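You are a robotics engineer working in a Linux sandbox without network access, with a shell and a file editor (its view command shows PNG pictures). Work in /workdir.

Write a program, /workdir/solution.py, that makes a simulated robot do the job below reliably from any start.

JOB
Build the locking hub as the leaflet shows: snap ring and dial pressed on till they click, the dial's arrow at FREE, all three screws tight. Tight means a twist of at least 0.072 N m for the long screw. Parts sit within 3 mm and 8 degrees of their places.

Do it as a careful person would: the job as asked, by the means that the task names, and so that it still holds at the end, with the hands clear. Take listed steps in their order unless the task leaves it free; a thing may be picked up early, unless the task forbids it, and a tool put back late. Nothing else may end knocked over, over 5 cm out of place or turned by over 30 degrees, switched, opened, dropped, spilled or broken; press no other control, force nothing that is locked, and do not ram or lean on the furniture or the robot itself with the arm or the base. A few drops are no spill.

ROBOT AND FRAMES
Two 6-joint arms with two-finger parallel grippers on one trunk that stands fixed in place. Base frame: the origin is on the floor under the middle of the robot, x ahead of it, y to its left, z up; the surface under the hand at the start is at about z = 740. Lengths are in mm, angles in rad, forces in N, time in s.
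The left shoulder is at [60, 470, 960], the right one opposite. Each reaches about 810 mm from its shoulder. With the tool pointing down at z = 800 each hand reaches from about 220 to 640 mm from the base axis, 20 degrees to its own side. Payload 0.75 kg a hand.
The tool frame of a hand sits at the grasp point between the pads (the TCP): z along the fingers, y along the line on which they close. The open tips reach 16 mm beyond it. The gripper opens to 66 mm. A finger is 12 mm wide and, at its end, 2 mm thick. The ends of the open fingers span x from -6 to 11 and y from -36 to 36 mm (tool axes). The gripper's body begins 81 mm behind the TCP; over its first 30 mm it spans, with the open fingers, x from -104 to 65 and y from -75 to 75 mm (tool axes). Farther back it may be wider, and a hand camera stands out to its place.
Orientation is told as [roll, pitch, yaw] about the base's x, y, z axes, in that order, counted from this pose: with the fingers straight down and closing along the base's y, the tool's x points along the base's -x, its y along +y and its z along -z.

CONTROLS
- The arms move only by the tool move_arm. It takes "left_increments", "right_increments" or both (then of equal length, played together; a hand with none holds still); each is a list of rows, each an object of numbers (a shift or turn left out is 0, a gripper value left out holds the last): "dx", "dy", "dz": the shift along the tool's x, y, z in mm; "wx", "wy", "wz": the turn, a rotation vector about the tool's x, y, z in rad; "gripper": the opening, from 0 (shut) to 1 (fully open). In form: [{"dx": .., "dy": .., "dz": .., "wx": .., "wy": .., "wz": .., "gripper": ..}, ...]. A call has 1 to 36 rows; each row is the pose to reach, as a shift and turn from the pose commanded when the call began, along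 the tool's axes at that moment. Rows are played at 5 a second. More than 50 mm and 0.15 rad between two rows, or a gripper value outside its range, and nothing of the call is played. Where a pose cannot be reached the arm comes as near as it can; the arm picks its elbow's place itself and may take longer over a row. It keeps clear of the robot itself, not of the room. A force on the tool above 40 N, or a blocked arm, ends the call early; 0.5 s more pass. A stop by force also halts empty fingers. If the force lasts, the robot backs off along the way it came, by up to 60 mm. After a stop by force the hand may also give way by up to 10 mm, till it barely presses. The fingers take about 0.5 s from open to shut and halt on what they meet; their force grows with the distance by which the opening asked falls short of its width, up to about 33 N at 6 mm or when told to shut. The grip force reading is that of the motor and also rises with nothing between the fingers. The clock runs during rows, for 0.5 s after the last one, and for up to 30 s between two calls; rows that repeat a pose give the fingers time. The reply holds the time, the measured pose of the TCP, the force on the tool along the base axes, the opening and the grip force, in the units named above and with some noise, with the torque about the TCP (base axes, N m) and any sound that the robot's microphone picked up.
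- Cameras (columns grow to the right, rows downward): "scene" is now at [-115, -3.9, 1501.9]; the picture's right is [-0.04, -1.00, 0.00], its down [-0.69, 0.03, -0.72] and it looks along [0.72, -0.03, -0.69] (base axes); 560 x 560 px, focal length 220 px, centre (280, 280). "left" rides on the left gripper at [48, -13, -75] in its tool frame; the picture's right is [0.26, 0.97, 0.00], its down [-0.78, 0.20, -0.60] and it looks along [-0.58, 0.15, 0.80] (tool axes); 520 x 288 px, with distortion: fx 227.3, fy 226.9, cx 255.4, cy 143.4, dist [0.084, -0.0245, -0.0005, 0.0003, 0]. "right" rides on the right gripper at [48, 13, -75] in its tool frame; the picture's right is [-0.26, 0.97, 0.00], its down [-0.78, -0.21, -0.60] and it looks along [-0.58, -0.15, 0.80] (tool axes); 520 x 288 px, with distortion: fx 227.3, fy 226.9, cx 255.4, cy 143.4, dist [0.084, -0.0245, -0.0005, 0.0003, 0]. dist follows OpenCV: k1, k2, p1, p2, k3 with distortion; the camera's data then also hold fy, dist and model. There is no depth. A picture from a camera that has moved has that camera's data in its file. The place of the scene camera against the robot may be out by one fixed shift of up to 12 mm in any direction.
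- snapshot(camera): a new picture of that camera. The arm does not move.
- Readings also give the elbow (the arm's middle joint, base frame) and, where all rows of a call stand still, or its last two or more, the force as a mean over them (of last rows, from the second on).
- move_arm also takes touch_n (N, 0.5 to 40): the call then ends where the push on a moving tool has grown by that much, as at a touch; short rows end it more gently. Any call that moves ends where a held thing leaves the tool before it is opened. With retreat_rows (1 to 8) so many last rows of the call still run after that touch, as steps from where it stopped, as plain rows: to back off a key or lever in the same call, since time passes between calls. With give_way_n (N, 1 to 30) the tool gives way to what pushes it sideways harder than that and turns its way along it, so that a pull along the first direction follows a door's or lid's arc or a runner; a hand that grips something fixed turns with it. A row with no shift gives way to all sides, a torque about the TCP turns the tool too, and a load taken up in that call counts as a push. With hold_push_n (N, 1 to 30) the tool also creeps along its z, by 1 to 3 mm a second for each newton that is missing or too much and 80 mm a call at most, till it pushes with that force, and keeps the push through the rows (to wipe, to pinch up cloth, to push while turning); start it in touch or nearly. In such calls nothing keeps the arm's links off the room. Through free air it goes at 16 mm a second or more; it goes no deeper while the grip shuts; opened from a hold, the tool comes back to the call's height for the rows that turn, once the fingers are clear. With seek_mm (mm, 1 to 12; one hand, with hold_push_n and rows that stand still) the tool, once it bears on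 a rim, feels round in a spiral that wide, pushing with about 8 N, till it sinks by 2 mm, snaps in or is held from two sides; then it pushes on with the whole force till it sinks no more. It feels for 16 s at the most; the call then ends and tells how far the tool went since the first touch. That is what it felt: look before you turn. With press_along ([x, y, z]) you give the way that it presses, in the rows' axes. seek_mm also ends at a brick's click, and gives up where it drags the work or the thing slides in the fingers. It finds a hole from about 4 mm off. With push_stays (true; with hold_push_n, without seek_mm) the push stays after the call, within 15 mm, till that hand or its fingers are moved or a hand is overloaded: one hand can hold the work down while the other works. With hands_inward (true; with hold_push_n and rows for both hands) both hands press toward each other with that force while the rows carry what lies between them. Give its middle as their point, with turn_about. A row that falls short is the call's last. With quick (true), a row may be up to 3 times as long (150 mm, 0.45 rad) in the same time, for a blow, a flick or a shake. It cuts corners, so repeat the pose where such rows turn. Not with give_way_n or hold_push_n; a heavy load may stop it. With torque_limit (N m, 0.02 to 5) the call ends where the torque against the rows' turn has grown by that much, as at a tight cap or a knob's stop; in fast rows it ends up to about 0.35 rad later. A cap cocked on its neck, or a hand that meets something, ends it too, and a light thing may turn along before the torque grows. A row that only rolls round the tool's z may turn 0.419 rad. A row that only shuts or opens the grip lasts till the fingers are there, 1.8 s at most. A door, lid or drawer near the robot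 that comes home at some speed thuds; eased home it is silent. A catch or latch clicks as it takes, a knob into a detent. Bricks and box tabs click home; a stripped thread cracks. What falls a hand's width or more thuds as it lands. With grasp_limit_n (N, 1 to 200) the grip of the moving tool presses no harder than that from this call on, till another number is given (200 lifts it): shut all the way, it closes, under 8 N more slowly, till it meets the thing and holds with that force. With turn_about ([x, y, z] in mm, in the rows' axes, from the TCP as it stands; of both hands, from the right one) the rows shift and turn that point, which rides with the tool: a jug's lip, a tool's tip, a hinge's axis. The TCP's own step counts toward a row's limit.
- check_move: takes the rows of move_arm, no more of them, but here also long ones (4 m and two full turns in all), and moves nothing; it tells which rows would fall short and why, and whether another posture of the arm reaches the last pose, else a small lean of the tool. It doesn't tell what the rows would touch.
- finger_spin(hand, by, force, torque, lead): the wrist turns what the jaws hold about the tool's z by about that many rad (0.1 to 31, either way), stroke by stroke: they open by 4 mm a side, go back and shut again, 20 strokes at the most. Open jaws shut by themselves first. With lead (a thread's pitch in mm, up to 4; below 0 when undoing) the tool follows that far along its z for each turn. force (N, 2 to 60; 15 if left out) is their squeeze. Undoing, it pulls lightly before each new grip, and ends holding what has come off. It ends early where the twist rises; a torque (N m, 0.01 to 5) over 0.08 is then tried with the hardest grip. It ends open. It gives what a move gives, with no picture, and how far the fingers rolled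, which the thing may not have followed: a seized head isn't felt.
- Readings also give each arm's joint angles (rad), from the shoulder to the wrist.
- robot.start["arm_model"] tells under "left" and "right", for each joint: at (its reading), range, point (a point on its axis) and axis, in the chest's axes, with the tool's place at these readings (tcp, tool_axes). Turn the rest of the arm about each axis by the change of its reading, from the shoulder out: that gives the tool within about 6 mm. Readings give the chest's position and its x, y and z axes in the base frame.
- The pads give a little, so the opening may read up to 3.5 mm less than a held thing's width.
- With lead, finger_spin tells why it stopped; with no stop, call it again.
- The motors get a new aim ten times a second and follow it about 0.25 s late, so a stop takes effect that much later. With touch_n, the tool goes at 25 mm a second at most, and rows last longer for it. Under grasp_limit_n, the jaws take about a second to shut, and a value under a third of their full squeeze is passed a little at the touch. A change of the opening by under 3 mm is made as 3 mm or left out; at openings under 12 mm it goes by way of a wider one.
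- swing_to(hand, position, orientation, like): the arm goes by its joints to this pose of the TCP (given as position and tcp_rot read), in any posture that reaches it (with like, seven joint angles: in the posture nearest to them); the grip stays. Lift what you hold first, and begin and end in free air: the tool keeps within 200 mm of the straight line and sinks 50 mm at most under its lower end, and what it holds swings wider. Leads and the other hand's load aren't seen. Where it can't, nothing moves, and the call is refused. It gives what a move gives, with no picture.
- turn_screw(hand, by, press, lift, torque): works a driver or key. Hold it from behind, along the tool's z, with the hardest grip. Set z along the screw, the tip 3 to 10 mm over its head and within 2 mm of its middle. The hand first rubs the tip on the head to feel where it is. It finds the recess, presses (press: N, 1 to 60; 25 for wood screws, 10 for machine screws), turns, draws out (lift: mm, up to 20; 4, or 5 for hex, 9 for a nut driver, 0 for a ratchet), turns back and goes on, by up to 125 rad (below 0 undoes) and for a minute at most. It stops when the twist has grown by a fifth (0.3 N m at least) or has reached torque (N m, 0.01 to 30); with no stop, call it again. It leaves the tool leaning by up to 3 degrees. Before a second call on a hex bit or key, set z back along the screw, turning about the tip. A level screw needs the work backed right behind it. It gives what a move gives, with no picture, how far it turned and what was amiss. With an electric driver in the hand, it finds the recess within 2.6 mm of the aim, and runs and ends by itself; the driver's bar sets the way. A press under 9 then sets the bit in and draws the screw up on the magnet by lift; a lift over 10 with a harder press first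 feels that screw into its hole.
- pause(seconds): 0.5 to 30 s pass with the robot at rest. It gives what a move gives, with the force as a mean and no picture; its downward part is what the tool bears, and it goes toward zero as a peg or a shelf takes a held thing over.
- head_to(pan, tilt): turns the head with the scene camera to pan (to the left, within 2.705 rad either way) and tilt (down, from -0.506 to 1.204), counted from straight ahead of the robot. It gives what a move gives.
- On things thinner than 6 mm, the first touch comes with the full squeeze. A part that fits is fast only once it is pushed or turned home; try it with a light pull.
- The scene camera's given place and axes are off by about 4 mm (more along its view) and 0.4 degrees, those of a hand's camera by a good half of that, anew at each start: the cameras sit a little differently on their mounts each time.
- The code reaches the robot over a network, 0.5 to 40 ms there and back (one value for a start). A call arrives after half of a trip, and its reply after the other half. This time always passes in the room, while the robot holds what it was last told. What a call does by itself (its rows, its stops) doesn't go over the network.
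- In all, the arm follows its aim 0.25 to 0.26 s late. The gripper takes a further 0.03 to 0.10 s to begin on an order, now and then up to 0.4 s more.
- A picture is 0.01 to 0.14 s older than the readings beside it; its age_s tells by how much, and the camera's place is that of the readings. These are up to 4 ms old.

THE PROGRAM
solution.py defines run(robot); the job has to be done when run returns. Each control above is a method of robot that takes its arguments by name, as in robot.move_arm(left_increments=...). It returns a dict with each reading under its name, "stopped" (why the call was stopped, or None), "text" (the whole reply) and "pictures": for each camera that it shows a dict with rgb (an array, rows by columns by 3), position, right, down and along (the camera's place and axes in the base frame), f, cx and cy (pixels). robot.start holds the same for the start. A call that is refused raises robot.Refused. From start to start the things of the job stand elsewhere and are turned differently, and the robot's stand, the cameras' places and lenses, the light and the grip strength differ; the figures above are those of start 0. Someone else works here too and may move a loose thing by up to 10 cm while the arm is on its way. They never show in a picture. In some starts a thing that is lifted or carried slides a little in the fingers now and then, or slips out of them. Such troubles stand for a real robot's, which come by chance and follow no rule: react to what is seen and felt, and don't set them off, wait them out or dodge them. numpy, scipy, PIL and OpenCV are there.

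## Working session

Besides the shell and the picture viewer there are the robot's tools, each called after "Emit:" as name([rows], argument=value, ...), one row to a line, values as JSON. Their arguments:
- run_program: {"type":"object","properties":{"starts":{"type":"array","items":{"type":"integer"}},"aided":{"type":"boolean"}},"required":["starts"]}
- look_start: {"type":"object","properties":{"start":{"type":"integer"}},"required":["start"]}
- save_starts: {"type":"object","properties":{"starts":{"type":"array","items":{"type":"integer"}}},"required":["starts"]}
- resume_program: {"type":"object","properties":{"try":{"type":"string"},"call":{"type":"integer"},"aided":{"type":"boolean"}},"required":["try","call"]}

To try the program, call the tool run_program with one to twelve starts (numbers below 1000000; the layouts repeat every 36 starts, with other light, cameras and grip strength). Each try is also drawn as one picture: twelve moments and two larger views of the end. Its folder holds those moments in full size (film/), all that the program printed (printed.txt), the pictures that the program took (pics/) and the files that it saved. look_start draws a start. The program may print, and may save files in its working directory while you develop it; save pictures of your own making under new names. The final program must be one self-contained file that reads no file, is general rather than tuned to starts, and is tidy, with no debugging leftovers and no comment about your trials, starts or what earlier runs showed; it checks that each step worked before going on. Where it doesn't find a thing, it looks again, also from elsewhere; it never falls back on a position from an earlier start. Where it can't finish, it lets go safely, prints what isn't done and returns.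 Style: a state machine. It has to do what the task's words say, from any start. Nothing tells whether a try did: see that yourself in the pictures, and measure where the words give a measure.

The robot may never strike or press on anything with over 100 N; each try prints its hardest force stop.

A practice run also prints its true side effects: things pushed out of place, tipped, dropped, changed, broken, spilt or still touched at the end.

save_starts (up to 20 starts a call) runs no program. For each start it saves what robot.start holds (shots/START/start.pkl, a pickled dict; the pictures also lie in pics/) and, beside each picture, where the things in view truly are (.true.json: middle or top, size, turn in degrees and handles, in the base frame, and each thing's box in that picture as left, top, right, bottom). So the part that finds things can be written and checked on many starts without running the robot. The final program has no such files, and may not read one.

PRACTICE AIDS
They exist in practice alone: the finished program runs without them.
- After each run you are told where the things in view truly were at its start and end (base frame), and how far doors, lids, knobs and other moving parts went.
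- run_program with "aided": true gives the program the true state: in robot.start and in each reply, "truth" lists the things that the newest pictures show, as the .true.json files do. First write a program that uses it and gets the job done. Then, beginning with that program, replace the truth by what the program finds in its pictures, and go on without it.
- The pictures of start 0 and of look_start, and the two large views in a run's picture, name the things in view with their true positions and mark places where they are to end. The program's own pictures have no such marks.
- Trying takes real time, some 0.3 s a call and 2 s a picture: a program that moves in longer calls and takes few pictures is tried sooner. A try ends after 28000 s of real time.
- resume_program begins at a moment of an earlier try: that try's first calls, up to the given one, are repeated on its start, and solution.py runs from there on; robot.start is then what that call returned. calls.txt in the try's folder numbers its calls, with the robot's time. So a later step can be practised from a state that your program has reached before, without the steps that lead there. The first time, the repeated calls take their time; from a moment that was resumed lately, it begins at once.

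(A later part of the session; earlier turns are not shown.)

```bash
cd /workdir; sed -n 282,326p src/k_job.py; cat src/c_arm.py
```

```text
                  first: doubt(STILL, first, part.pose)}
        fit = max((Fit([part], [first, second], doubts, (6, 4, 2), {part: shifted(part.pose, ray * depth)}, hiding=clutter)
                   for depth in np.arange(-16, 17, 4)), key=lambda fit: fit.score(first) + fit.score(second))
        say('  second pic', second.index, 'score', np.array([fit.score(first), fit.score(second)]), np.round(untwist(inv(part.pose) @ fit.poses[part]) * DEG, 1), fit.poses[part][:3, 3])
        note(fit)
        if min(fit.score(first), fit.score(second)) < UNSEEN or fit.score() < FAINT:
            self.doubt_place(part)
            raise Trouble("the two views of the %s do not agree" % part.name)
        part.pose = keep_turn(part, fit.poses[part], part.pose)
        return self.pick

    def pick(self):
        """Takes the part and lifts it."""
        part, arm, grip = self.part, self.move.arm, self.move.grip
        T, flat = part.pose @ grip, lying(part.pose)
        bearing = 8.0 if part.shape is COVER else 4.0 * (flat or part.low > part.lowest)
        span = 5.0 if flat and part.shape is SCREW else part.span
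        arm.grip(part.opening, 1)
        way = arm.approach(T, PINCH, 0.8 if part.shape is COVER else 1.2, 8.0, 18.0, self.way_up())
        arm.follow([way(height) for height in (6, 4, 2, 0)], free=not bearing)
        if bearing:
            arm.press(shifted(T, UP * (arm.miss(T, PINCH)[2] - 1.0)), PINCH, -UP * bearing, rows=2)
        say('  miss', arm.miss(T, PINCH))
        if arm.grip(0, grasp_limit_n=part.squeeze):
            arm.grip(0)
        if bearing:
            arm.relax()
        say('  width', arm.width, 'force', arm.squeeze)
        shallow = part.shape is COVER and arm.width < 39.6 and not self.move.dragged
        if abs(arm.width - span + 1.0) > np.clip(0.22 * span, 1.7, 3.5) or arm.squeeze < 4.0 or shallow:
            self.doubt_place(part)
            raise Trouble("the fingers missed the " + part.name)
        held = inv(arm.tool) @ part.pose
        held[1, 3] -= apply(held @ grip, PINCH)[1]
        lift, arm.held, part.pose = self.lift(part), Hold(part, held, arm.width), None
        part.leads = []
        if self.move.dragged:
            return self.drag
        if part is self.driver:
            self.driver_rest = arm.q, held
        arm.rise(lift)
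        self.in_hand(arm, [arm.look()])
        return self.tighten if part is self.driver else self.insert if self.move.place is None else self.set_down

    def drag(self):


# ---------------------------------------------------------------- arms

OPENING = 66.0
ROW_KEYS = ("dx", "dy", "dz", "wx", "wy", "wz")
FRICTION = np.array([0.0022, 0.014, 0.006, 0.002, 0.003, 0.003])
REVERSAL = np.array([0.0008, 0.004, 0.002, 0.0015, 0.0015, 0.0015])
STICKING = np.array([0.004, 0.018, 0.015, 0.012, 0.015])
OUT_OF_REACH = "out of reach"
PINCH = np.array([3.0, 0.0, 14.0])


class Trouble(Exception):
    """A step did not work out."""


class Arm(Chain):
    """Drives one arm to true poses.

    Each joint trails its motor's aim by a band of friction, so the aim leads in the way that the joint is
    to go. What is left of the miss after a free move goes into `command`, the pose believed commanded.
    """

    def __init__(self, robot, side):
        super().__init__(side)
        self.robot, self.side = robot, side
        self.mount, self.blank = nominal_mount(self.sign), None
        self.way = np.zeros(6)
        self.held, self.partner, self.heard = None, None, False
        self.rest = pose([300, -400 * self.sign, 980], tool_axes(0.2 * self.sign, 0))
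        self.read(robot.start)
        self.goal = self.q.copy()
        self.command = self.nominal(self.q)

    def read(self, reply):
        roll, pitch, yaw = reply[self.side + "_tcp_rot"]
        self.q = self.solve(pose(reply[self.side + "_position"], rot_z(yaw) @ rot_y(pitch) @ rot_x(roll) @ TOOL_DOWN))
        self.tool = self.true_pose(self.q)
        self.width = float(reply[self.side + "_gripper_width"])
        self.squeeze = float(reply[self.side + "_finger_force"])
        self.force = np.array(reply[self.side + "_wrist_force"], float)
        self.reply = reply
        self.heard |= any(line.startswith("heard") and ("snap" in line or "click" in line)
                          for line in reply["text"].splitlines())

    def rows(self, poses):
        """Poses as rows, whose turns run on past half a circle."""
        steps = [np.zeros(6)]
        for T in poses:
            step = untwist(inv(self.command) @ T)
            other_way = np.r_[step[:3], step[3:] - 2 * np.pi * unit(step[3:])]
            steps.append(min((step, other_way), key=lambda row: norm((row - steps[-1])[3:])))
        return [dict(zip(ROW_KEYS, map(float, step))) for step in steps[1:]]

    def can_follow(self, path):
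        """Whether the robot finds a list of joint readings in reach, and clear of itself."""
        rows = self.rows([self.nominal(q) for q in path[::-1 - len(path) // 36][::-1]])
        return "fall short" not in self.robot.check_move(**{self.side + "_increments": rows})["text"]

    def play(self, aims, opening=None, **options):
        """Plays poses as rows; tells why they were stopped, if they were."""
        poses = [self.command]
        for T in aims:
            step = untwist(inv(poses[-1]) @ T)
            n = int(np.ceil(max(norm(step[:3]) / 47.0, norm(step[3:]) / 0.14, 1e-6)))
            poses += [poses[-1] @ twist(step * k / n) for k in range(1, n)] + [T]
        for first in range(1, len(poses), 36):
            chunk = poses[first:first + 36]
            rows = self.rows(chunk)
            if opening is not None:
                rows[0]["gripper"] = float(np.clip(opening / OPENING, 0, 1))
            self.read(self.robot.move_arm(**{self.side + "_increments": rows}, **options))
            self.partner.read(self.reply)
            self.command = chunk[-1]
            stopped = self.reply["stopped"] or "as far as the arm can" in self.reply["text"] and OUT_OF_REACH
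            if stopped:
                self.goal, self.command = self.q.copy(), self.nominal(self.q)
                return stopped
        return None

    def follow(self, path, opening=None, free=True, **options):
        """Runs through a list of joint readings. `free` tells that the tool touches nothing at the end."""
        aims, last = [], self.q if free else self.goal
        for q in path:
            turning = np.where(np.sign(q - last) == self.way, True, abs(q - last) > REVERSAL)
            self.way, last = np.where(turning, np.sign(q - last), self.way), np.where(turning, q, last)
            aims.append(self.nominal(q + FRICTION * self.way))
        self.goal = path[-1]
        stopped = self.play(aims, opening, **options)
        if free and not stopped:
            here, wanted = self.nominal(self.q), self.nominal(self.goal)
            shift, turn = here[:3, 3] - wanted[:3, 3], rot_log(here[:3, :3] @ wanted[:3, :3].T)
            shift *= 0.5 + 0.5 * abs(shift) / (abs(shift) + 3.0)
            turn *= 0.4 + 0.5 * norm(turn) / (norm(turn) + 0.02)
            self.command = pose(self.command[:3, 3] + shift, rot_exp(turn) @ self.command[:3, :3])
        return stopped

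    def line_path(self, start, end, speed):
        """Joint readings along a straight line, `speed` mm apart at most."""
        shift, turn = end[:3, 3] - start[:3, 3], rot_log(start[:3, :3].T @ end[:3, :3])
        n = int(np.ceil(max(norm(shift), 300.0 * norm(turn)) / speed - 1e-6))
        return [self.joints(pose(start[:3, 3] + shift * k / n, start[:3, :3] @ rot_exp(turn * k / n)))
                for k in range(1, n + 1)]

    @staticmethod
    def joint_path(start, end, speed=42.0):
        """Joint readings from one posture to another, easing in and out."""
        n = int(np.ceil((abs(end - start) * [650, 650, 450, 300, 350, 300]).max() / speed)) + 2
        steps = np.cumsum(np.minimum(np.minimum(np.arange(1, n + 1), np.arange(n, 0, -1)), 3.0))
        return [start + (end - start) * s / steps[-1] for s in steps]

    def line(self, T, speed=20.0, opening=None, free=True, **options):
        path = self.line_path(self.tool if free else self.true_pose(self.goal), T, speed)
        return self.follow(path or [self.joints(T)], opening, free, **options)

    def miss(self, T, point):
        """By how much a point that rides on the tool is off the place where pose T would put it."""
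        return apply(self.tool, point) - apply(T, point)

    def lead_in(self, T, point, drop, up):
        """A move of the joints that ends at a pose, coming down with a slight turn so that none of them sticks."""
        centre, turns = apply(T, point), [rot_exp(0.03 * unit(np.array(v) - 1.0)) for v in np.ndindex(3, 3, 3)]
        starts = np.array([pose(centre + up * drop + R @ (T[:3, 3] - centre), R @ T[:3, :3]) for R in turns])
        moves = self.joints(T) - np.array([self.joints(S) for S in starts])
        slip = np.minimum(abs(moves[:, :5]) / STICKING, 1.3)
        overreach = np.maximum(self.stretch(starts) - FULL_STRETCH - 3.0, 0)
        return moves[(slip.min(1) + 0.2 * slip.mean(1) - overreach).argmax()]

    def approach(self, T, point, within, short=3.0, drop=14.0, up=UP):
        """Comes down toward a pose, again and again till a point of the tool stops close over its place.

        Gives the joint readings on this way as a function of the height over the pose.
        """
        q, move = self.joints(T), self.lead_in(T, point, drop, up)

        def way(height):
            return q - move * height / drop

        for k in range(6):
            if self.follow([way(1.1 * drop)] * 3 + [way(height) for height in np.linspace(drop, short, 6)[1:]]):
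                raise Trouble("the hand met something on its way down")
            miss = self.miss(self.true_pose(self.goal), point)
            if norm(miss[:2]) < within + 0.1 * k and abs(miss[2]) < 1.0 + 0.3 * k:
                break
        say('   approach', k, miss @ rot_z(self.azimuth(T[:3, 3])))
        return way

    def sink(self, T, point, until, most):
        """Goes down over a pose till a point of the tool is `until` over its place, or `most` N move it no farther."""
        height, push = self.miss(T, point)[2], 0.0
        while height > until and push <= most:
            if push:
                stopped = self.press(shifted(T, UP * (height - 1.0)), point, -UP * push, rows=2)
            else:
                stopped = self.line(shifted(T, UP * max(height - 6.0, until - 3.0)), 2.5, free=False)
            before, height = height, self.miss(T, point)[2]
            say('    push %.0f' % push, self.miss(T, point) @ rot_z(self.azimuth(T[:3, 3])), 'F', np.round(self.force @ rot_z(self.azimuth(T[:3, 3]))), 'w', self.width, extra(self.reply)[:80])
            if stopped:
                break
            push = max(push - 3.0, 0.0) if before - height > (0.7 if push else 2.5) else push + 3.0
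        return height

    def relax(self):
        """Takes the load off the tool where it stands."""
        self.press(self.tool, PINCH, [0, 0, 0], rows=2)

    def rise(self, by):
        if self.line(self.raised(self.tool, self.tool[2, 3] + by), 6.0):
            raise Trouble("the hand did not come up freely")

    def press(self, T, point, force, torque=(0, 0, 0), rows=1, **options):
        """Aims at a pose, and beyond it by as much as gives this load at a point of the tool and no other."""
        self.goal = self.joints(T)
        lead = FRICTION * self.way + self.strain(self.goal, point, np.array(force, float), np.array(torque, float))
        start, aim = self.solve(self.command), self.goal + lead
        return self.play([self.nominal(start + (aim - start) * k / rows) for k in range(1, rows + 1)], **options)

    def sweep(self, poses, point, force, **options):
        """Runs through poses while a point of the tool bears on something with this force."""
        aims = []
        for q in map(self.joints, poses):
            self.way, self.goal = np.where(abs(q - self.goal) > REVERSAL, np.sign(q - self.goal), self.way), q
            aims.append(self.nominal(q + FRICTION * self.way + self.strain(q, point, force, np.zeros(3))))
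        return self.play(aims, **options)

    def grip(self, opening, rows=3, **options):
        return self.play([self.command] * rows, opening, **options)

    def set_trim(self, trim):
        self.trim = twist(untwist(trim))
        self.tool = self.true_pose(self.q)

    def holds(self):
        """Whether the part that was taken is still between the fingers."""
        return bool(self.held) and self.squeeze > 4.0 and abs(self.width - self.held.width) < 2.0 + 0.1 * self.held.width

    def sees(self, T, P):
        """Which points the camera would see past the open fingers from pose T."""
        return self.blank.clear(self.blank.pixels(apply(inv(T @ self.mount), P)))

    def hulls(self):
        """The corners of the fingers' pieces, and of those of the hand behind them."""
        fingers = [points for hull in FINGER_HULLS for points in on_fingers(hull, self.width)]
        return [apply(self.tool, points) for points in fingers + HAND_HULLS]

    def learn_camera(self):
        """Measures how the camera sits on the hand, by the open fingers in its picture."""
        score, mount = fit_mount(self.robot.snapshot(camera=self.side)["pictures"][self.side], self.sign, self.width)
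        say('mount', self.side, round(score, 2))
        if score > 0.5:
            self.mount = mount
        self.blank = self.look()
        return score > 0.5

    def look(self, *others):
        """A picture from the hand's camera, with its own fingers and these other hands masked."""
        picture = Picture(self.robot.snapshot(camera=self.side)["pictures"][self.side], self.tool @ self.mount, self.side)
        for hull in self.hulls()[:-len(HAND_HULLS)] + [hull for other in others for hull in other.hulls()]:
            picture.cover(hull)
        return picture
```

```bash
cd /workdir; cat src/h_work.py
```

```text
# ---------------------------------------------------------------- the bench

OFFSET_DOUBT = np.array([0.03, 0.015, 0.02, 0.035, 0.04, 0.035, 8.0, 8.0, 5.0])
SIGHTING_DOUBT = [0.25, 0.25, 0.3, 0.003, 0.003, 0.002]
SURE, SEEN, FAINT, UNSEEN = 0.72, 0.55, 0.44, 0.33
ROOM = 22.0
TRUNK = block(np.eye(4), 886.0, half=(166, 800))
TABLE_TOP = block(pose([500, 0, 0]), TABLE, half=(900, 900))
HEAD_ROOM = block(pose([500, 0, 0]), 840.0, half=(900, 900))
FINGER_GAP = 17.0
OVER_COVER = 56.4
SHOVE_STEP, SHOVE_GAP = 4.0, 8.0


def keep_turn(part, T, like):
    """Of the poses in which a part looks just as at T, the one that is turned most like another."""
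    turn = yaw_of(inv(T) @ like)
    return T @ pose(R=rot_z(turn - wrap(turn, part.period) if part.period else turn))


class Hold:
    """A part in a hand, with its pose in the tool's frame."""

    def __init__(self, part, pose, width):
        self.part, self.pose, self.width = part, pose, width

    def nose(self):
        return (self.pose @ self.part.nose)[:3, 3]


class Move:
    """How a part is taken next, and where to: to a place on the table, or, with none, to the hub at some turn."""

    def __init__(self, worth, arm, grip, turn=0.0, place=None, dragged=False):
        self.worth, self.arm, self.grip, self.turn, self.place, self.dragged = worth, arm, grip, turn, place, dragged
        self.axes = None


NO_MOVE = Move(-9.0, None, None)


def best_move(moves):
    return max(moves, key=lambda move: move.worth, default=NO_MOVE)


class Bench:
    """What is known of the bench and of the arms' errors, and the ways that the hands can take over it."""

    def __init__(self, robot):
        left, right = self.arms = [Arm(robot, "left"), Arm(robot, "right")]
        left.partner, right.partner = right, left
        self.parts, self.driver, self.fitted = list_parts(), make_driver(), []
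        self.base, self.sightings = Thing(BASE, None), []
        self.floors, self.holders, self.tall = [], {}, [HEAD_ROOM]
        self.tabletop, self.margin = None, None
        self.setbacks, self.chance = 0, np.random.default_rng(0)

    def loose(self):
        return [part for part in (*self.parts, self.driver) if part not in self.fitted]

    def whim(self, shape=()):
        """Something to add to the worth of choices, so that after a setback another one gets its turn."""
        return self.chance.normal(0, min(0.06 * self.setbacks, 0.25), shape)

    # -- room

    def outline(self, part, shrink=0.0):
        hull = part.hull(part.pose)
        middle = hull.mean(0)
        if lying(part.pose):
            along = rot_z(np.arctan2(part.pose[1, 2], part.pose[0, 2]))
            return block(pose(middle, along), hull[:, 2].max(), half=(part.height / 2, part.radius))
        return block(pose(middle), hull[:, 2].max() - shrink, np.hypot(*(hull - middle)[:, :2].T).max() - shrink)

    def surroundings(self, without=None):
        """All that the hands have to keep clear of, but for the hub."""
        loose = [part for part in self.loose() if part is not without and part.pose is not None]
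        return [TABLE_TOP, TRUNK, *self.floors, *self.holders.values(), *self.tall, *map(self.outline, loose)]

    def hub(self, shrink=0.0):
        """The hub as far as it is built."""
        if self.base.pose is None:
            return []
        T = self.base.pose
        return [block(T, FLANGE - 18, half=(59, 71)), block(T, FLANGE - shrink, 48), block(T, FLANGE + 33 - shrink, 9),
                *[self.outline(part, shrink) for part in self.fitted]]

    def blocks(self, without=None):
        return self.surroundings(without) + self.hub()

    def grounds(self):
        """What a part could rest on."""
        plate = block(self.base.pose, FLANGE - 22, half=(59, 71))
        return np.array([TABLE_TOP, *self.floors, plate, block(self.base.pose, FLANGE, 48)])

    def grounded(self, part):
        """A part's pose, moved onto what it rests on if it was measured a little over or under that."""
        hull, grounds = part.hull(part.pose), self.grounds()
        lowest = hull[hull[:, 2].argmin()]
        place = lowest if part.leans(part.pose) else hull.mean(0)
        rises = grounds[gaps(np.r_[place[:2], TABLE - 1], grounds) < 0, 6] - lowest[2]
        rise = min(rises[rises > rises.max() - 7], key=abs)
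        return shifted(part.pose, UP * rise) if -7 < rise < 10 and part is not self.driver else part.pose

    def routes(self, arm, T, opening):
        """Paths to a pose: those with room enough, from the lowest on, and at last the roomiest."""
        points, blocks = bulk(arm, opening or 0.0), self.blocks(arm.held and arm.held.part)

        def room(poses):
            return np.minimum(clearance(poses, points, blocks), apart(poses, points, arm.partner) - 10.0).min()

        tight, routes = min(ROOM, room(np.array([arm.tool, T])) + 5.0), []
        for detour, levels in (([], (0, *range(810, 1021, 30))), ([arm.rest], (0, 900, 990))):
            for level in levels:
                stops = [arm.raised(arm.tool, level), *detour, arm.raised(T, level)]
                across = [q for a, b in zip(stops, stops[1:]) for q in arm.joint_path(arm.joints(a), arm.joints(b))]
                path = arm.line_path(arm.tool, stops[0], 25.0) + across + arm.line_path(stops[-1], T, 20.0)
                routes.append((min(room(np.array([arm.true_pose(q) for q in across])), ROOM if level or detour else tight), path))
                if routes[-1][0] >= ROOM:
                    yield path
                    if level > 880:
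                        break
        yield max(routes, key=lambda route: route[0])[1]

    def travel(self, arm, goals, opening=None):
        """Takes a hand, over everything on the way, to a pose or to the first of some poses that it can get to."""
        blocks, first = self.blocks(arm.held and arm.held.part), None
        if not len(goals):
            raise Trouble("there is no room for the hand")
        for T in np.reshape(goals, (-1, 4, 4))[:10]:
            narrow = arm.held or clearance(T, bulk(arm, opening or 0.0), blocks) < ROOM - 5.0
            near = arm.raised(T, T[2, 3] + 20.0) if narrow else T
            paths = self.routes(arm, near, opening)
            first = first or (T, narrow, next(self.routes(arm, near, opening)))
            path = next(filter(arm.can_follow, paths), None)
            if path:
                break
        else:
            T, narrow, path = first
            say('  NO CHECKED WAY')
        stopped = arm.follow(path, opening)
        if stopped == OUT_OF_REACH or narrow and not stopped:
            stopped = norm(arm.miss(T, PINCH)) > 60.0 or arm.line(T, 8.0)
        if stopped and (stopped != OUT_OF_REACH or norm(arm.miss(T, PINCH)) > 12.0):
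            raise Trouble("the hand was stopped on its way")
        return T

    def park(self, arm):
        self.travel(arm, arm.rest)

    def use(self, arm):
        """Clears the other hand out of this one's way."""
        other = arm.partner
        if other.tool[1, 3] * -other.sign < 370 or other.tool[2, 3] < 940:
            self.park(other)

    # -- the hub, and the arms' errors

    def landmarks(self):
        """What the hub is known by in a picture, and the rest of it."""
        marks = [part for part in self.fitted if part.shape in (BODY, CLUTCH, CAM, COVER)]
        return [self.base, *marks], [part for part in self.fitted if part not in marks]

    def locate(self, arm, picture, q, span, sigmas, hiding=()):
        """Finds the hub in a picture taken with joints q, and takes that into the estimate of the arms' errors."""
        marks, rest = self.landmarks()
        doubts = {picture: doubt(sigmas, picture, self.base.pose)}
        found = peaks(BASE, picture, [self.base.pose], span, 4, self.fitted)
        starts = [self.base.pose @ inv(T) @ picture.pose for T in found]
        fit = max((Fit(marks, [picture], doubts, (8, 5, 3, 2), {picture: start}, hiding=[*rest, *hiding])
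                   for start in starts), key=Fit.score)
        say('  hub', arm.side, 'pic', picture.index, 'score %.2f' % fit.score(), untwist(inv(self.base.pose) @ picture.pose @ inv(fit.poses[picture]) @ self.base.pose) * DEG)
        note(fit)
        if fit.score() < SEEN:
            return None
        picture.pose = fit.poses[picture]
        covariance = 0.3 * fit.covariance(picture) + doubt(SIGHTING_DOUBT, picture, self.base.pose)
        self.sightings.append((arm, q, inv(picture.pose) @ self.base.pose, np.linalg.inv(np.linalg.cholesky(covariance))))
        return picture.pose

    def calibrate(self, base_doubt=1e-3):
        """Finds the arms' errors, and the base's place if that is in doubt, from all sightings of the hub."""
        base = np.r_[self.base.pose[:2, 3], yaw_of(self.base.pose)]
        scale, believed = np.r_[OFFSET_DOUBT, OFFSET_DOUBT, base_doubt * np.array([1, 1, 0.01])], np.r_[np.zeros(18), base]

        def misses(x):
            self.base.pose = pose([x[18], x[19], FLANGE], rot_z(x[20]))
            for arm, offsets in zip(self.arms, (x[:9], x[9:18])):
                arm.offsets, arm.trim = offsets, np.eye(4)
            world = inv(self.base.pose)
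            return np.concatenate([(x - believed) / scale] + [weight @ untwist(seen @ world @ arm.true_pose(q) @ arm.mount)
                                                              for arm, q, seen, weight in self.sightings])

        start = np.r_[self.arms[0].offsets, self.arms[1].offsets, base]
        left = misses(least_squares(misses, start, x_scale=scale, loss="soft_l1", f_scale=2.0, max_nfev=12).x)
        say('  calibrated', len(self.sightings), 'rms %.2f' % np.sqrt((left[21:] ** 2).mean()), *[arm.offsets * np.r_[[100] * 6, 1, 1, 1] for arm in self.arms], self.base.pose[:2, 3])
        for arm in self.arms:
            arm.set_trim(np.eye(4))

    # -- plans

    def free_spots(self, part, dragged):
        """Free places on the table that a part can be carried or dragged to: the roomiest near a few handy points."""
        grid, blocks = self.tabletop, self.blocks(part)[1:]
        room = np.minimum(gaps(grid, blocks).min(1), self.margin - 25.0) - part.radius
        wishes = self.base.pose[:3, 3] * [1, 0, 1] + [[-150, y, 0] for y in (0, 90, -90, 220, -220, 380, -380)]
        merits = [np.minimum(room, 45) - 0.3 * np.linalg.norm(grid - wish, axis=1) - 1e6 * (room < 14) for wish in wishes]
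        if dragged:
            way = part.pose[:3, 3] + np.linspace(0, 1, 24)[:, None, None] * (grid - part.pose[:3, 3])
            rooms = gaps(way, blocks).min(2) - part.radius
            barred = (rooms.min(0) < np.minimum(rooms[0] - 1.0, 7.0)) | (room < 10)
            merits = [np.minimum(room, 25) - np.linalg.norm(grid - arm.shoulder, axis=1) - 1e6 * barred
                      - cost * np.linalg.norm(grid - part.pose[:3, 3], axis=1) for arm in self.arms for cost in (0.2, 0.5, 0.7)]
        return [pose(grid[k]) for k in sorted({int(merit.argmax()) for merit in merits if merit.max() > -1e5})]

    def comfort(self, part, poses, lift, opening):
        """For each arm, how comfortable these poses are for the hand that takes a part."""
        outside, hub = self.surroundings(part), self.hub(1.5)
        return np.array([ease(arm, poses, lift, hand_points(opening), outside, hub) for arm in self.arms])

    def route(self, part):
        """The first move of the best way to bring a part home: at once, or set down once or twice on the way."""
        grips, worth, lifts = all_grips(part)

        def turned(E):
            return np.array([np.roll(E, -k, 1) for k in range(len(HEADINGS))])

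        def both(A, B, allowed=lifts):
            return np.where((np.minimum(A, B) >= 0) & allowed, np.minimum(A, B) + 0.15 * np.maximum(A, B) + worth, -9)

        def best(value, step=1, spot=None, dragged=False):
            value = value + self.whim(value.shape) / 2 + self.whim((2, 1, 1))
            k, side, heading, j = np.unravel_index(value.argmax(), value.shape)
            place = None if spot is None else spot @ TURNS[k]
            return Move(value.max(), self.arms[side], grips[heading, j], HEADINGS[k * step], place, dragged)

        here = self.comfort(part, part.pose @ grips, self.lift(part) + 5, part.opening)
        here = np.minimum(here, np.maximum(here - 1.2 * abs((part.pose @ grips)[..., 2, 1]), 0))
        step = max(1, round(part.period / HEADINGS[1]))
        homes = turned(self.comfort(part, self.goal(part, part.free) @ grips, part.entry - part.free + 25, part.span + 4))[::step]
        moves = [best(both(here, homes), step)]
        if moves[0].worth < 1.5 and part.shape is not SCREW:
            slides = not lifts.all() and part.pose[2, 3] < TABLE + 4
            spots = [(spot, dragged) for dragged in (False, True)[:1 + slides] for spot in self.free_spots(part, dragged)]
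            tables = [turned(self.comfort(part, spot @ grips, 30, part.opening)) for spot, _ in spots]
            last = [both(E, homes.max(0)).max((1, 2, 3)) for E in tables]
            slight = (abs(wrap(HEADINGS - yaw_of(part.pose))) < 0.6)[:, None, None, None]
            for (spot, dragged), E, end in zip(spots, tables, last):
                first = both(here, E, slight if dragged else lifts)
                further = [(E, end), max(zip(tables, last), key=lambda pair: pair[1].max())]
                later = np.array([max(np.minimum(both(A, B).max((1, 2, 3)), e).max() for B, e in further) for A in E])
                toil = dragged * norm((spot - part.pose)[:2, 3]) / 1000
                for cost, onward in ((0.35 + toil, end[:, None, None, None]), (0.7 + toil, later[:, None, None, None])):
                    moves.append(best(np.minimum(first, onward) + 0.1 * (first + onward - 4) - cost, 1, spot, dragged))
        return best_move(moves)

    def raising(self, part, T):
        """The first move for a rod that lies at T: slantwise to the hub or to stand on the table, or else to lie handier."""
        grips, moves = lying_grips(part, T), []
        slantwise = grips[:, 2, 2] < -0.48

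        def comfort(places, lift=30.0):
            return self.comfort(part, places[:, None] @ grips, lift, part.opening)

        def low(places):
            E = comfort(places)
            return E + 0.7 * (E >= 0)

        release = part.free + max(part.low - min(map(tips_height, grips[slantwise])), 0)
        homes = np.where(slantwise, comfort(self.goal(part, release) @ TURNS, part.entry - release + 25), -1)
        here, options = low(T[None]), [(0.0, [None] * len(TURNS), homes)]
        for spot in self.free_spots(part, False):
            places = np.array([part.laid(turn[:3, :3] @ T[:3, :3], spot[:3, 3]) for turn in TURNS])
            onward = np.minimum(low(places), homes.max(1, keepdims=True)).max((0, 2))
            options.append((0.7, places, np.minimum(low(places), onward[:, None])))
            if part.shape is PIN:
                options.append((0.4, spot @ TURNS, np.where(slantwise, comfort(spot @ TURNS), -1)))
        for cost, places, E in options:
            value = np.where(np.minimum(here, E) >= 0, np.minimum(here, E) + 0.15 * (here + E - 4), -9) - cost
            value += 0.6 * -grips[:, 2, 2] * slantwise + self.whim(value.shape) / 2
            side, k, j = np.unravel_index(value.argmax(), value.shape)
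            moves.append(Move(value.max(), self.arms[side], grips[j], HEADINGS[k], places[k]))
        return best_move(moves)

    def shove_along(self, part, way):
        """The longest and handiest push along a direction that the shut fingertips can give a part."""
        middle, points, others = part.hull(part.pose).mean(0), hand_points(0.0), self.blocks(part)
        steps, moves = np.outer(np.arange(-part.radius - 45, 60, SHOVE_STEP), way), []
        rooms = gaps(middle + steps[steps @ way > 0], others[1:]).min(1) - part.radius
        most = np.append(rooms < min(rooms[0] - 2.0, 6.0), True).argmax()
        for arm, turn, lean in product(self.arms, np.arange(-0.6, 0.61, 0.15), LEANS[1::2] if most > 6 else []):
            T = pinch_pose(middle + UP * 0.2 * part.height, arm.azimuth(middle) + turn, lean)
            poses = shifted(np.tile(T, (len(steps), 1, 1)), steps)
            poses = poses[max((clearance(poses, points, [self.outline(part)]) < 6.0).argmax() - 1, 0):][:most]
            comfort = ease(arm, poses, 20, points, others, self.hub())
            count = np.append(comfort < 0, True).argmax()
            if count > 6:
                moves.append(Move(count / 10 + comfort[:count].mean() - 0.3 * lean, arm, inv(part.pose) @ poses[0],
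                                  place=shifted(part.pose, way * (SHOVE_STEP * (count - 1) - SHOVE_GAP))))
        return best_move(moves)

    def shoving(self, part):
        """For a part that no hand can take: the push that leaves it best placed."""
        start, moves = part.pose, [self.shove_along(part, polar(1.0, angle)) for angle in HEADINGS[::2]]
        for move in moves:
            if move.arm:
                part.pose, remoteness = move.place, min(norm(move.place[:3, 3] - arm.shoulder) for arm in self.arms)
                move.worth, part.pose = max(self.route(part).worth, -0.8) + 0.1 * move.worth + 1 - remoteness / 500, start
        return best_move(moves)

    def way_down(self, arm, grip):
        """The handiest place at which the held part can be stood on the table with this grip."""
        part, moves = arm.held.part, []
        for spot in self.free_spots(part, False):
            comfort = ease(arm, spot @ TURNS @ grip, 30, hand_points(part.opening), self.surroundings(), self.hub())
            moves.append(Move(comfort.max() + self.whim(), arm, grip, 0.0, spot @ TURNS[comfort.argmax()]))
        return best_move(moves)

    def finger_stroke(self, screw):
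        """The hand and the poses with which the fingers turn a screw farthest in one stroke."""
        T = self.goal(screw, OVER_COVER - screw.low)
        points, blocks = hand_points(FINGER_GAP), self.surroundings()
        strokes = [(arm, lean, longest_arc(arm, swing(arm, T, grip_pose(screw, 0, lean)), points, blocks, 4.0))
                   for arm in self.arms for lean in LEANS[2:]]
        arm, _, poses = max(strokes, key=lambda stroke: min(SWING_STEP * len(stroke[2]), 2.0) - stroke[1] + self.whim())
        say('  stroke', arm.side, 'lean', _, 'span', round(np.degrees(SWING_STEP * len(poses))))
        return arm, poses[max(len(poses) // 2 - 18, 0):][:36]

    def driver_grip(self, screws):
        """The grip on the driver with which it can try these screws at most turns of their recesses."""
        driver, blocks, moves = self.driver, self.surroundings(self.driver), []
        for arm in self.arms:
            for lean in np.arange(0.3, 1.16, 0.05):
                grips = np.array([grip_pose(driver, heading, lean) for heading in HEADINGS])
                comfort = ease(arm, driver.pose @ grips, 50, hand_points(driver.opening), blocks, self.hub())
                arcs = [longest_arc(arm, swing(arm, self.goal(screw, driver.entry + 3), grips[0]),
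                                    hand_points(driver.span), blocks) for screw in screws]
                for grip, value in zip(grips[comfort > 0], comfort[comfort > 0]):
                    share = sum(screw.tried_by(yaw_of(arc[0] @ inv(grip)), SWING_STEP * len(arc))[screw.untried].mean()
                                for screw, arc in zip(screws, arcs) if len(arc))
                    spare = sum(min(SWING_STEP * len(arc), 2.1) for arc in arcs) / len(arcs)
                    moves.append(Move(share + 0.3 * spare + 0.3 * value - 0.5 * lean + self.whim(), arm, grip))
        return best_move(moves)

    def lift(self, part):
        """How far a part must rise to be clear of what it stands in or on."""
        blocks = np.array(self.blocks(part))
        under = gaps(np.r_[part.pose[:2, 3], TABLE - 1], blocks) < 0
        return max(20.0, blocks[under, 6].max() + 8.0 - part.pose[2, 3])

    def goal(self, part, height, turn=0.0):
        """The pose of a part that is lined up with its mate, at a height over the flange."""
        mate = next((other for other in self.fitted if other.shape is part.mate), self.base)
        frame = self.base.pose if mate is self.base else mate.pose @ inv(mate.home)
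        place = apply(frame, [*part.home[:2, 3], part.entry])
        return pose([place[0], place[1], FLANGE + height], rot_z(yaw_of(self.base.pose) + turn))

    def vantage(self, arm, part, R):
        """Poses with about these axes from which the hand's camera sees a part a little from the side, the best first."""
        blocks, clutter, hull = self.blocks(), Clutter(self.blocks(part)), part.hull(part.pose)
        P = np.vstack([hull[1::2], 0.3 * hull[::2] + 0.7 * hull[1::2], 0.7 * hull[::2] + 0.3 * hull[1::2]])
        top, views = apply(part.pose, [0, 0, (0.5 if lying(part.pose) else 0.8) * part.height]), []
        for turn, nod, side, ahead in product((0, 0.5, -0.5), (0, 0.3, 0.55), (45, -45), (0, 14)):
            axes = rot_z(turn) @ R @ rot_y(nod)
            T = watch_pose(arm, axes, top + axes @ [-ahead, side, 0], 135 + part.radius, blocks)
            seen = np.mean([arm.sees(T, P + shift) for shift in 5 * np.vstack([np.eye(3), -np.eye(3)])], 0)
            seen = (seen * ~clutter.hides(P, apply(T, arm.mount[:3, 3]))).mean()
            views.append((abs(turn) + 0.8 * nod + T[2, 3] / 100 - 4 * seen - 0.1 * min(arm.slack(T), 0) + 3 * self.whim(), T))
        return ranked(views)

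    def posts(self, arm, target, unlike=None):
        """Where the other hand can watch this one at work on a point, the best first; maybe unlike a camera's place."""
        eye, points, blocks = arm.partner, hand_points(OPENING)[::2, :3], self.blocks(arm.held and arm.held.part)
        hand = apply(arm.tool, points)
        hand, spindle, posts = np.vstack([hand, hand + UP * 50, hand - UP * 25]), [self.hub()[2]], []
        off_centre = norm((target - self.base.pose[:3, 3])[:2]) > 8
        for distance in (200, 225, 250, 300):
            for turn, lean, T in viewpoints(eye, (target + self.base.pose[:3, 3]) / 2, distance, blocks):
                room, ray = cdist(apply(T, points), hand).min(), unit(apply(T, eye.mount[:3, 3]) - target)
                crosswise = abs(unit(ray[:2]) @ arm.tool[:2, 1])
                hidden = off_centre and gaps(target + ray * np.arange(15, 60, 5)[:, None], spindle).min() < 8
                worth = min(room, 62) / 10 + 2 * crosswise - 2 * hidden - 2 * abs(lean - 0.45) - 0.4 * abs(turn) - distance / 80
                if unlike is not None:
                    worth += 8 * min(norm(ray - unit(unlike - target)), 0.7)
                posts.append((3 * self.whim() - worth, T))
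        return ranked(posts)
```

```bash
cd /workdir; cat src/f_plan.py; cat tr.sh d.sh b.sh; cat tmp/x24.py tmp/dev.py
```

```text
# ---------------------------------------------------------------- room and grips

HEADINGS = np.radians(np.arange(0, 360, 10))
LEANS = np.array([0.0, 0.1, 0.2, 0.28, 0.35, 0.42, 0.48, 0.54, 0.6, 0.66, 0.72, 0.78, 0.86, 0.94])
SLANTS = (-0.68, -0.6, -0.53, 0.0, 0.3, 0.55, 0.8, 0.88, 0.95)
TURNS = np.array([pose(R=rot_z(turn)) for turn in HEADINGS])
SWING_STEP = 0.06

# Points on the hand and its wrist, each with the room that it needs.
FINGER_POINTS = np.array([[x, y, 17.6 - s, 0.5 + 0.06 * s] for s in (0, 4, 9, 15, 23, 33, 45, 60, 80)
                          for x in np.linspace(-1.5 - 0.36 * s, 8.3 + 0.2 * s, 3)
                          for y in (0.09 * s, min(2 + 0.4 * s, 24.0))])
BODY_POINTS = np.array([[x, y, -81, 5] for x in (-30, 0, 30) for y in np.arange(-75, 76, 15)]
                       + [[x, y, z, 4] for x, z in ((57, -68), (70, -85)) for y in (-27, -13, 0, 13, 27)]
                       + [[x, y, -81, 5] for x in (-104, -80, -55) for y in (-30, 0, 30)]
                       + [[0, 0, z, 42] for z in (-130, -165, -200)], float)
SIGHT_LINE = np.array([[48 - 45 * t, y * (1 - t), -75 + 89 * t, 2.0] for t in np.arange(0.15, 0.8, 0.08) for y in (-13, 13)])
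PAD = np.array([[x, 0, 18.2 - 0.122 * (8.3 - x) - s] for s in np.arange(0, 9, 0.5)
                for x in np.linspace(-1.5 - 0.36 * s, 8.3 + 0.2 * s, 21)])


def hand_points(opening):
    fingers = [np.c_[points, FINGER_POINTS[:, 3]] for points in on_fingers(FINGER_POINTS[:, :3], opening)]
    return np.vstack([*fingers, BODY_POINTS])


def bulk(arm, opening=0.0):
    """Points on a hand and on what it holds, each with the room that it needs."""
    points = [hand_points(max(arm.width, opening))]
    if arm.held:
        hull = arm.held.part.hull(arm.held.pose)
        points.append(np.c_[np.vstack([hull, (hull[::2] + hull[1::2]) / 2]), np.full(36, 2.0)])
    return np.vstack(points)


def apart(T, points, other):
    """The room that is left between a hand at poses T and the other hand."""
    P, others = carry(T, points), bulk(other)
    room = (cdist(P.reshape(-1, 3), apply(other.tool, others[:, :3])) - others[:, 3]).min(1)
    return (room.reshape(P.shape[:-1]) - points[:, 3]).min(-1)


def block(T, top, radius=0.0, half=(0, 0)):
    """Something that stands on the table: a box with rounded corners, or a cylinder."""
    return np.array([T[0, 3], T[1, 3], yaw_of(T), half[0], half[1], radius, top])


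def gaps(P, blocks):
    """The distances from points to blocks; below zero inside."""
    x, y, yaw, half_x, half_y, radius, top = np.array(blocks).T
    dx, dy = P[..., :1] - x, P[..., 1:2] - y
    u = abs(dx * np.cos(yaw) + dy * np.sin(yaw)) - half_x
    v = abs(dy * np.cos(yaw) - dx * np.sin(yaw)) - half_y
    side = np.hypot(np.maximum(u, 0), np.maximum(v, 0)) + np.minimum(np.maximum(u, v), 0) - radius
    over = P[..., 2:3] - top
    return np.hypot(np.maximum(side, 0), np.maximum(over, 0)) + np.minimum(np.maximum(side, over), 0)


def clearance(T, points, blocks):
    """The room that is left round the hand at poses T."""
    blocks = np.array(blocks)
    near = gaps(T[..., :3, 3].reshape(-1, 3), blocks).min(0)
    return (gaps(carry(T, points), blocks[near <= max(160.0, near.min())]).min(-1) - points[:, 3]).min(-1)


def pinch_pose(place, heading, lean):
    """The tool's pose with the lowest few millimetres of the pads round a place, and their ends level with it."""
    pad = PAD @ tool_axes(0, lean).T
    lowest = pad[:, 2].min()
    middle = pad[pad[:, 2] < lowest + 4.0, 0].mean()
    return pose(place - rot_z(heading) @ [middle, 0, lowest], tool_axes(heading, lean))


def grip_pose(part, heading, lean, side=1):
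    """The tool's pose in the frame of a part that stands."""
    return pinch_pose(rot_z(heading) @ [0, side * part.aside, part.low], heading, lean)


def lying_grips(part, T):
    """The tool's poses in the frame of a rod that lies at T: near its upper end, with the fingertips just off the ground."""
    place = apply(T, [0, 0, part.height - (6.5 if part.shape is PIN else 11.0)]) - UP * (part.radius - 0.8)
    along = np.arctan2(T[1, 2], T[0, 2])
    return inv(T) @ np.array([pinch_pose(place, along + turn, lean) for turn in (0, np.pi) for lean in SLANTS])


def tips_height(T):
    """The height at which the fingertips end, in the frame that the tool's pose is given in."""
    return apply(T, PAD)[:, 2].min()


def fingertip(R):
    """The point of the tool with which the shut fingers touch a level face."""
    heights = PAD @ R[2]
    return PAD[heights < heights.min() + 0.8].mean(0)


def swing(arm, T, grip):
    """The tool's poses as it turns clockwise about an upright part that it holds with this grip."""
    start = arm.azimuth(T[:3, 3]) - heading_of(T @ grip)
    return np.array([T @ pose(R=rot_z(start + turn)) for turn in np.arange(2.4, -2.4, -SWING_STEP)]) @ grip


def all_grips(part):
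    """A part's grips, by heading and then by side and lean, what each is worth in itself, and which can lift it."""
    sides = (1, -1) if part.aside else (1,)
    grips = np.array([[grip_pose(part, heading, lean, side) for side in sides for lean in LEANS] for heading in HEADINGS])
    allowed = np.where(abs(wrap(HEADINGS, np.pi)) >= part.avoid, 0.0, -9.0)
    leans = np.tile(LEANS, len(sides))
    cost = 0.5 * np.minimum(leans / part.steep, 1) ** 2 + 3.0 * np.maximum(leans - 0.72, 0) * (leans <= part.steep)
    return grips, allowed[:, None] - cost, leans <= part.steep


def ease(arm, T, lift, points, blocks, close=()):
    """How comfortable working poses are, from 0 up to 2, or -1 where they will not do.

    The hand has to reach `lift` mm higher too. It should have room to `blocks`, and a clear view past them,
    and must not touch those in `close`.
    """
    slack = np.minimum(arm.slack(T), arm.slack(shifted(T, UP * lift)) + 3.0)
    value, reached = np.full(slack.shape, -1.0), slack >= 0
    if reached.any():
        T = T[reached]
        room = np.where(clearance(T, points, close) < 0, -1.0, clearance(T, points, blocks))
        comfort = np.sqrt(np.clip(slack[reached] / 28.0, 0, 1)) + np.sqrt(np.clip(room / 10.0, 0, 1))
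        value[reached] = np.where(room < 0, -1.0, comfort * np.where(clearance(T, SIGHT_LINE, blocks) < 0, 0.6, 1.0))
    return value


def longest_arc(arm, poses, points, blocks, slack=-3.0):
    """The longest run of these poses that an arm can pass through."""
    runs, count = ndimage.label((arm.slack(poses) > slack) & (clearance(poses, points, blocks) > 0))
    return max([poses[runs == k + 1] for k in range(count)], key=len, default=poses[:0])


class Clutter(Thing):
    """Blocks, as something that hides other things in a picture."""

    def __init__(self, blocks):
        super().__init__(self, np.eye(4))
        self.blocks = np.array(blocks)

    def hides(self, P, eye):
        near = self.blocks[gaps(P.mean(0), self.blocks) < 140] if len(P) else []
        if not len(near):
            return np.zeros(len(P), bool)
        return gaps(P[:, None] + unit(eye - P)[:, None] * np.arange(1.4, 9.0, 0.6)[:, None] ** 2, near).min((1, 2)) < -1


def viewpoints(arm, target, distance, blocks, leans=(0.0, 0.15, 0.3, 0.45, 0.6, 0.75)):
    """Poses from which the hand's camera sees a point just beyond the open fingers, with their headings."""
    sight = unit(np.array([-17.0, 0.0, 50.0]) - arm.mount[:3, 3])
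    points, views = hand_points(OPENING), []
    for lean in leans:
        for turn in np.arange(-1.2, 1.21, 0.2):
            R = tool_axes(arm.azimuth(target) + turn, lean)
            T = pose(target - R @ (arm.mount[:3, 3] + distance * sight), R)
            if arm.slack(T) > 6 and clearance(T, points, blocks) > 12:
                views.append((turn, lean, T))
    return views


def watch_pose(arm, R, target, distance, blocks):
    """The pose with these axes from which the camera sees a point between the fingers, backed off till there is room."""
    sight = unit(np.array([10.0, 0.0, 52.0]) - arm.mount[:3, 3])
    T, points = pose(target - R @ (arm.mount[:3, 3] + distance * sight), R), hand_points(OPENING)
    for _ in range(30):
        if clearance(T, points, blocks) > 8:
            break
        T = shifted(T, UP * 2 - 2 * R[:, 2])
    return arm.raised(T, 0)
#!/bin/bash
# tr.sh run : troubles per start
for d in runs/$1_start*; do echo "## ${d##*start}: $(awk '/^== c/{c=$2} /^TROUBLE|JUDGE not|^SHOVE|^CRASH/{s=$0; sub(/TROUBLE Trouble (the )?/,"",s); sub(/ setbacks.*/,"",s); sub(/ *JUDGE not seated */,"J",s); gsub(/ +/," ",s); if(c!=l){printf "<%s> ",c; l=c}; printf "%s; ",substr(s,1,60)} /^END/{print $0}' $d/dbg.txt)"; done
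#!/bin/bash
# d.sh run_start 'from-pattern' nlines [width]
awk -v p="$2" '$0~p{f=1} f{print}' runs/$1/dbg.txt | grep -v "calibrated\|  hub \|push \|poke \|approach\|stroke\| expected\|fixtures\|fall short" | cut -c1-${4:-200} | head -${3:-30}
#!/bin/bash
# dev build: ./b.sh tmp/xN.py
cd /workdir; cat src/*.py tmp/dev.py "$@" > solution.py; python3 -m py_compile solution.py && echo built
def run(robot):
    w = Job(Rec(robot))
    drive(w, w.prepare, None, most=14, limit=9000)


import pickle as _pk, time as _time, os, copy
np.set_printoptions(precision=2, suppress=True, linewidth=220)
DEG = np.array([1, 1, 1, 57.3, 57.3, 57.3])
class Rec:
    """dev wrapper: counts calls, keeps replies"""
    def __init__(s, robot, n=0):
        s._r = robot; s.n = n; s.start = robot.start; s.Refused = robot.Refused; s.truth = robot.start.get('truth') or []; s.t = 0; s.last = None
        global REC; REC = s
    def __getattr__(s, name):
        if name.startswith('_'): raise AttributeError(name)
        f = getattr(s._r, name)
        def call(**kw):
            r = f(**kw); s.n += 1; s.last = r; s.t = r.get('t', s.t)
            if r.get('truth'): s.truth = r['truth']
            if r.get('stopped'): say('  [%d] STOPPED: %s' % (s.n, r['stopped'][:150]))
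            elif name != 'snapshot' and extra(r).strip() and 'every row' not in r['text']: say('  [%d] TEXT: %s' % (s.n, extra(r)[:160]))
            return r
        return call
def extra(r):
    skip = ('t:', 'left_', 'right_', 'chest', 'head pan', 'right joints', 'left joints', 'stops so far')
    return ' | '.join(l for l in r['text'].split('\n') if not l.startswith(skip))
_out = open('dbg.txt', 'w'); _t0 = _time.time()
def say(*a):
    print(*a, file=_out); _out.flush()
PICS = []
_look = Arm.look
def look(self, *others):
    p = _look(self, *others); r = REC.last
    p.index = len(PICS); PICS.append(0)
    with open('pics.pkl', 'ab') as f:
        _pk.dump(dict(side=self.side, pic=r['pictures'][self.side], place=p.pose.copy(), tool=self.tool.copy(), q=self.q.copy(), width=self.width,
                      truth=r.get('truth'), call=REC.n, mount=self.mount.copy(), blocked=np.packbits(p.blocked)), f)
    return p
Arm.look = look
def shape_name(sh): return next((k for k, v in globals().items() if v is sh), None)
def note(fit):
    with open('fits2.pkl', 'ab') as f:
        for p in fit.poses:
            if isinstance(p, Picture):
                shown = {t for (q, t) in fit.matches if q is p}
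                _pk.dump((p.index, fit.poses[p], [(shape_name(t.shape), T, t in shown) for t, T in fit.poses.items() if not isinstance(t, Picture)]), f)
def note_pose(p, shape, T):
    with open('fits2.pkl', 'ab') as f: _pk.dump((p.index, p.pose, [(shape_name(shape), T, True)]), f)
_follow = Arm.follow
def follow(self, path, opening=None, free=True, **o):
    q0 = self.q.copy(); r = _follow(self, path, opening, free, **o)
    with open('moves.pkl', 'ab') as f:
        _pk.dump(dict(side=self.side, q0=q0, goal=path[-1], q=self.q.copy(), way=self.way.copy(), n=len(path), free=free, stop=r, force=self.force, call=REC.n,
                      err=self.tool[:3, 3] - self.true_pose(path[-1])[:3, 3], cmd=self.command.copy()), f)
    return r
Arm.follow = follow
def tpose(t):
    return pose([*t['centre'][:2], t['foot_top_z'][0]], rot_z(np.radians(t['yaw']) + np.pi / 2))
def truth_of(w, part, T):
    ts = sorted([t for t in REC.truth if t['name'] == part.name], key=lambda t: norm(np.array(t['centre'][:2]) - T[:2, 3]))[:1]
    return ' '.join('TRUE %d %d z%d..%d yaw %d tilt %d' % (*t['centre'][:2], *t['foot_top_z'], t['yaw'] + 90, t['tilt']) for t in ts)
class _P(_pk.Pickler):
    def persistent_id(s, o):
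        if isinstance(o, Rec): return ('rec',)
        if isinstance(o, Shape) and shape_name(o): return ('g', shape_name(o))
        if isinstance(o, type) and globals().get(o.__name__) is o and o.__module__ == Job.__module__: return ('g', o.__name__)
class _U(_pk.Unpickler):
    def persistent_load(s, i): return REC if i[0] == 'rec' else globals()[i[1]]
def mark_point(w, tag):
    with open('ck_%s.pkl' % tag, 'wb') as f: _P(f).dump((REC.n, w))
    say('== %s call %d t %.0f real %.0f' % (tag, REC.n, REC.t, _time.time() - _t0))
def restore(robot, path):
    Rec(robot); n, w = _U(open(path, 'rb')).load(); REC.n = n
    w.arms[0].partner, w.arms[1].partner = w.arms[::-1]
    for p, q in zip(w.parts, list_parts() if len(w.parts) == 14 else []): p.__dict__.update({k: v for k, v in q.__dict__.items() if k not in ('pose', 'mate', 'owed', 'untried', 'tight', 'pressed', 'low')})
    return w
def drive(w, state, stop=None, most=12, limit=9000):
    import traceback
    n = 0
    while state and not (stop and stop(w, state)):
        try: state = state()
        except (Trouble, REC.Refused, np.linalg.LinAlgError) as t:
            say('TROUBLE', type(t).__name__, t, 'in', state.__name__, 'setbacks', w.setbacks, 't', round(REC.t)); n += 1; w.setbacks += 1
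            if not isinstance(t, Trouble): say(traceback.format_exc()[-900:])
            state = w.recover if w.setbacks < PATIENCE + 8 else None
            if n > most: print('too many troubles'); break
        except Exception:
            say('CRASH', traceback.format_exc()[-1500:]); print('crash'); break
        if _time.time() - _t0 > limit: print('out of time'); break
    say('END t %.0f real %.0f fitted %d tight %d troubles %d' % (REC.t, _time.time() - _t0, len(w.fitted), 3 - len(w.slack_screws()), n))
    print('fitted %d troubles %d' % (len(w.fitted), n))
```

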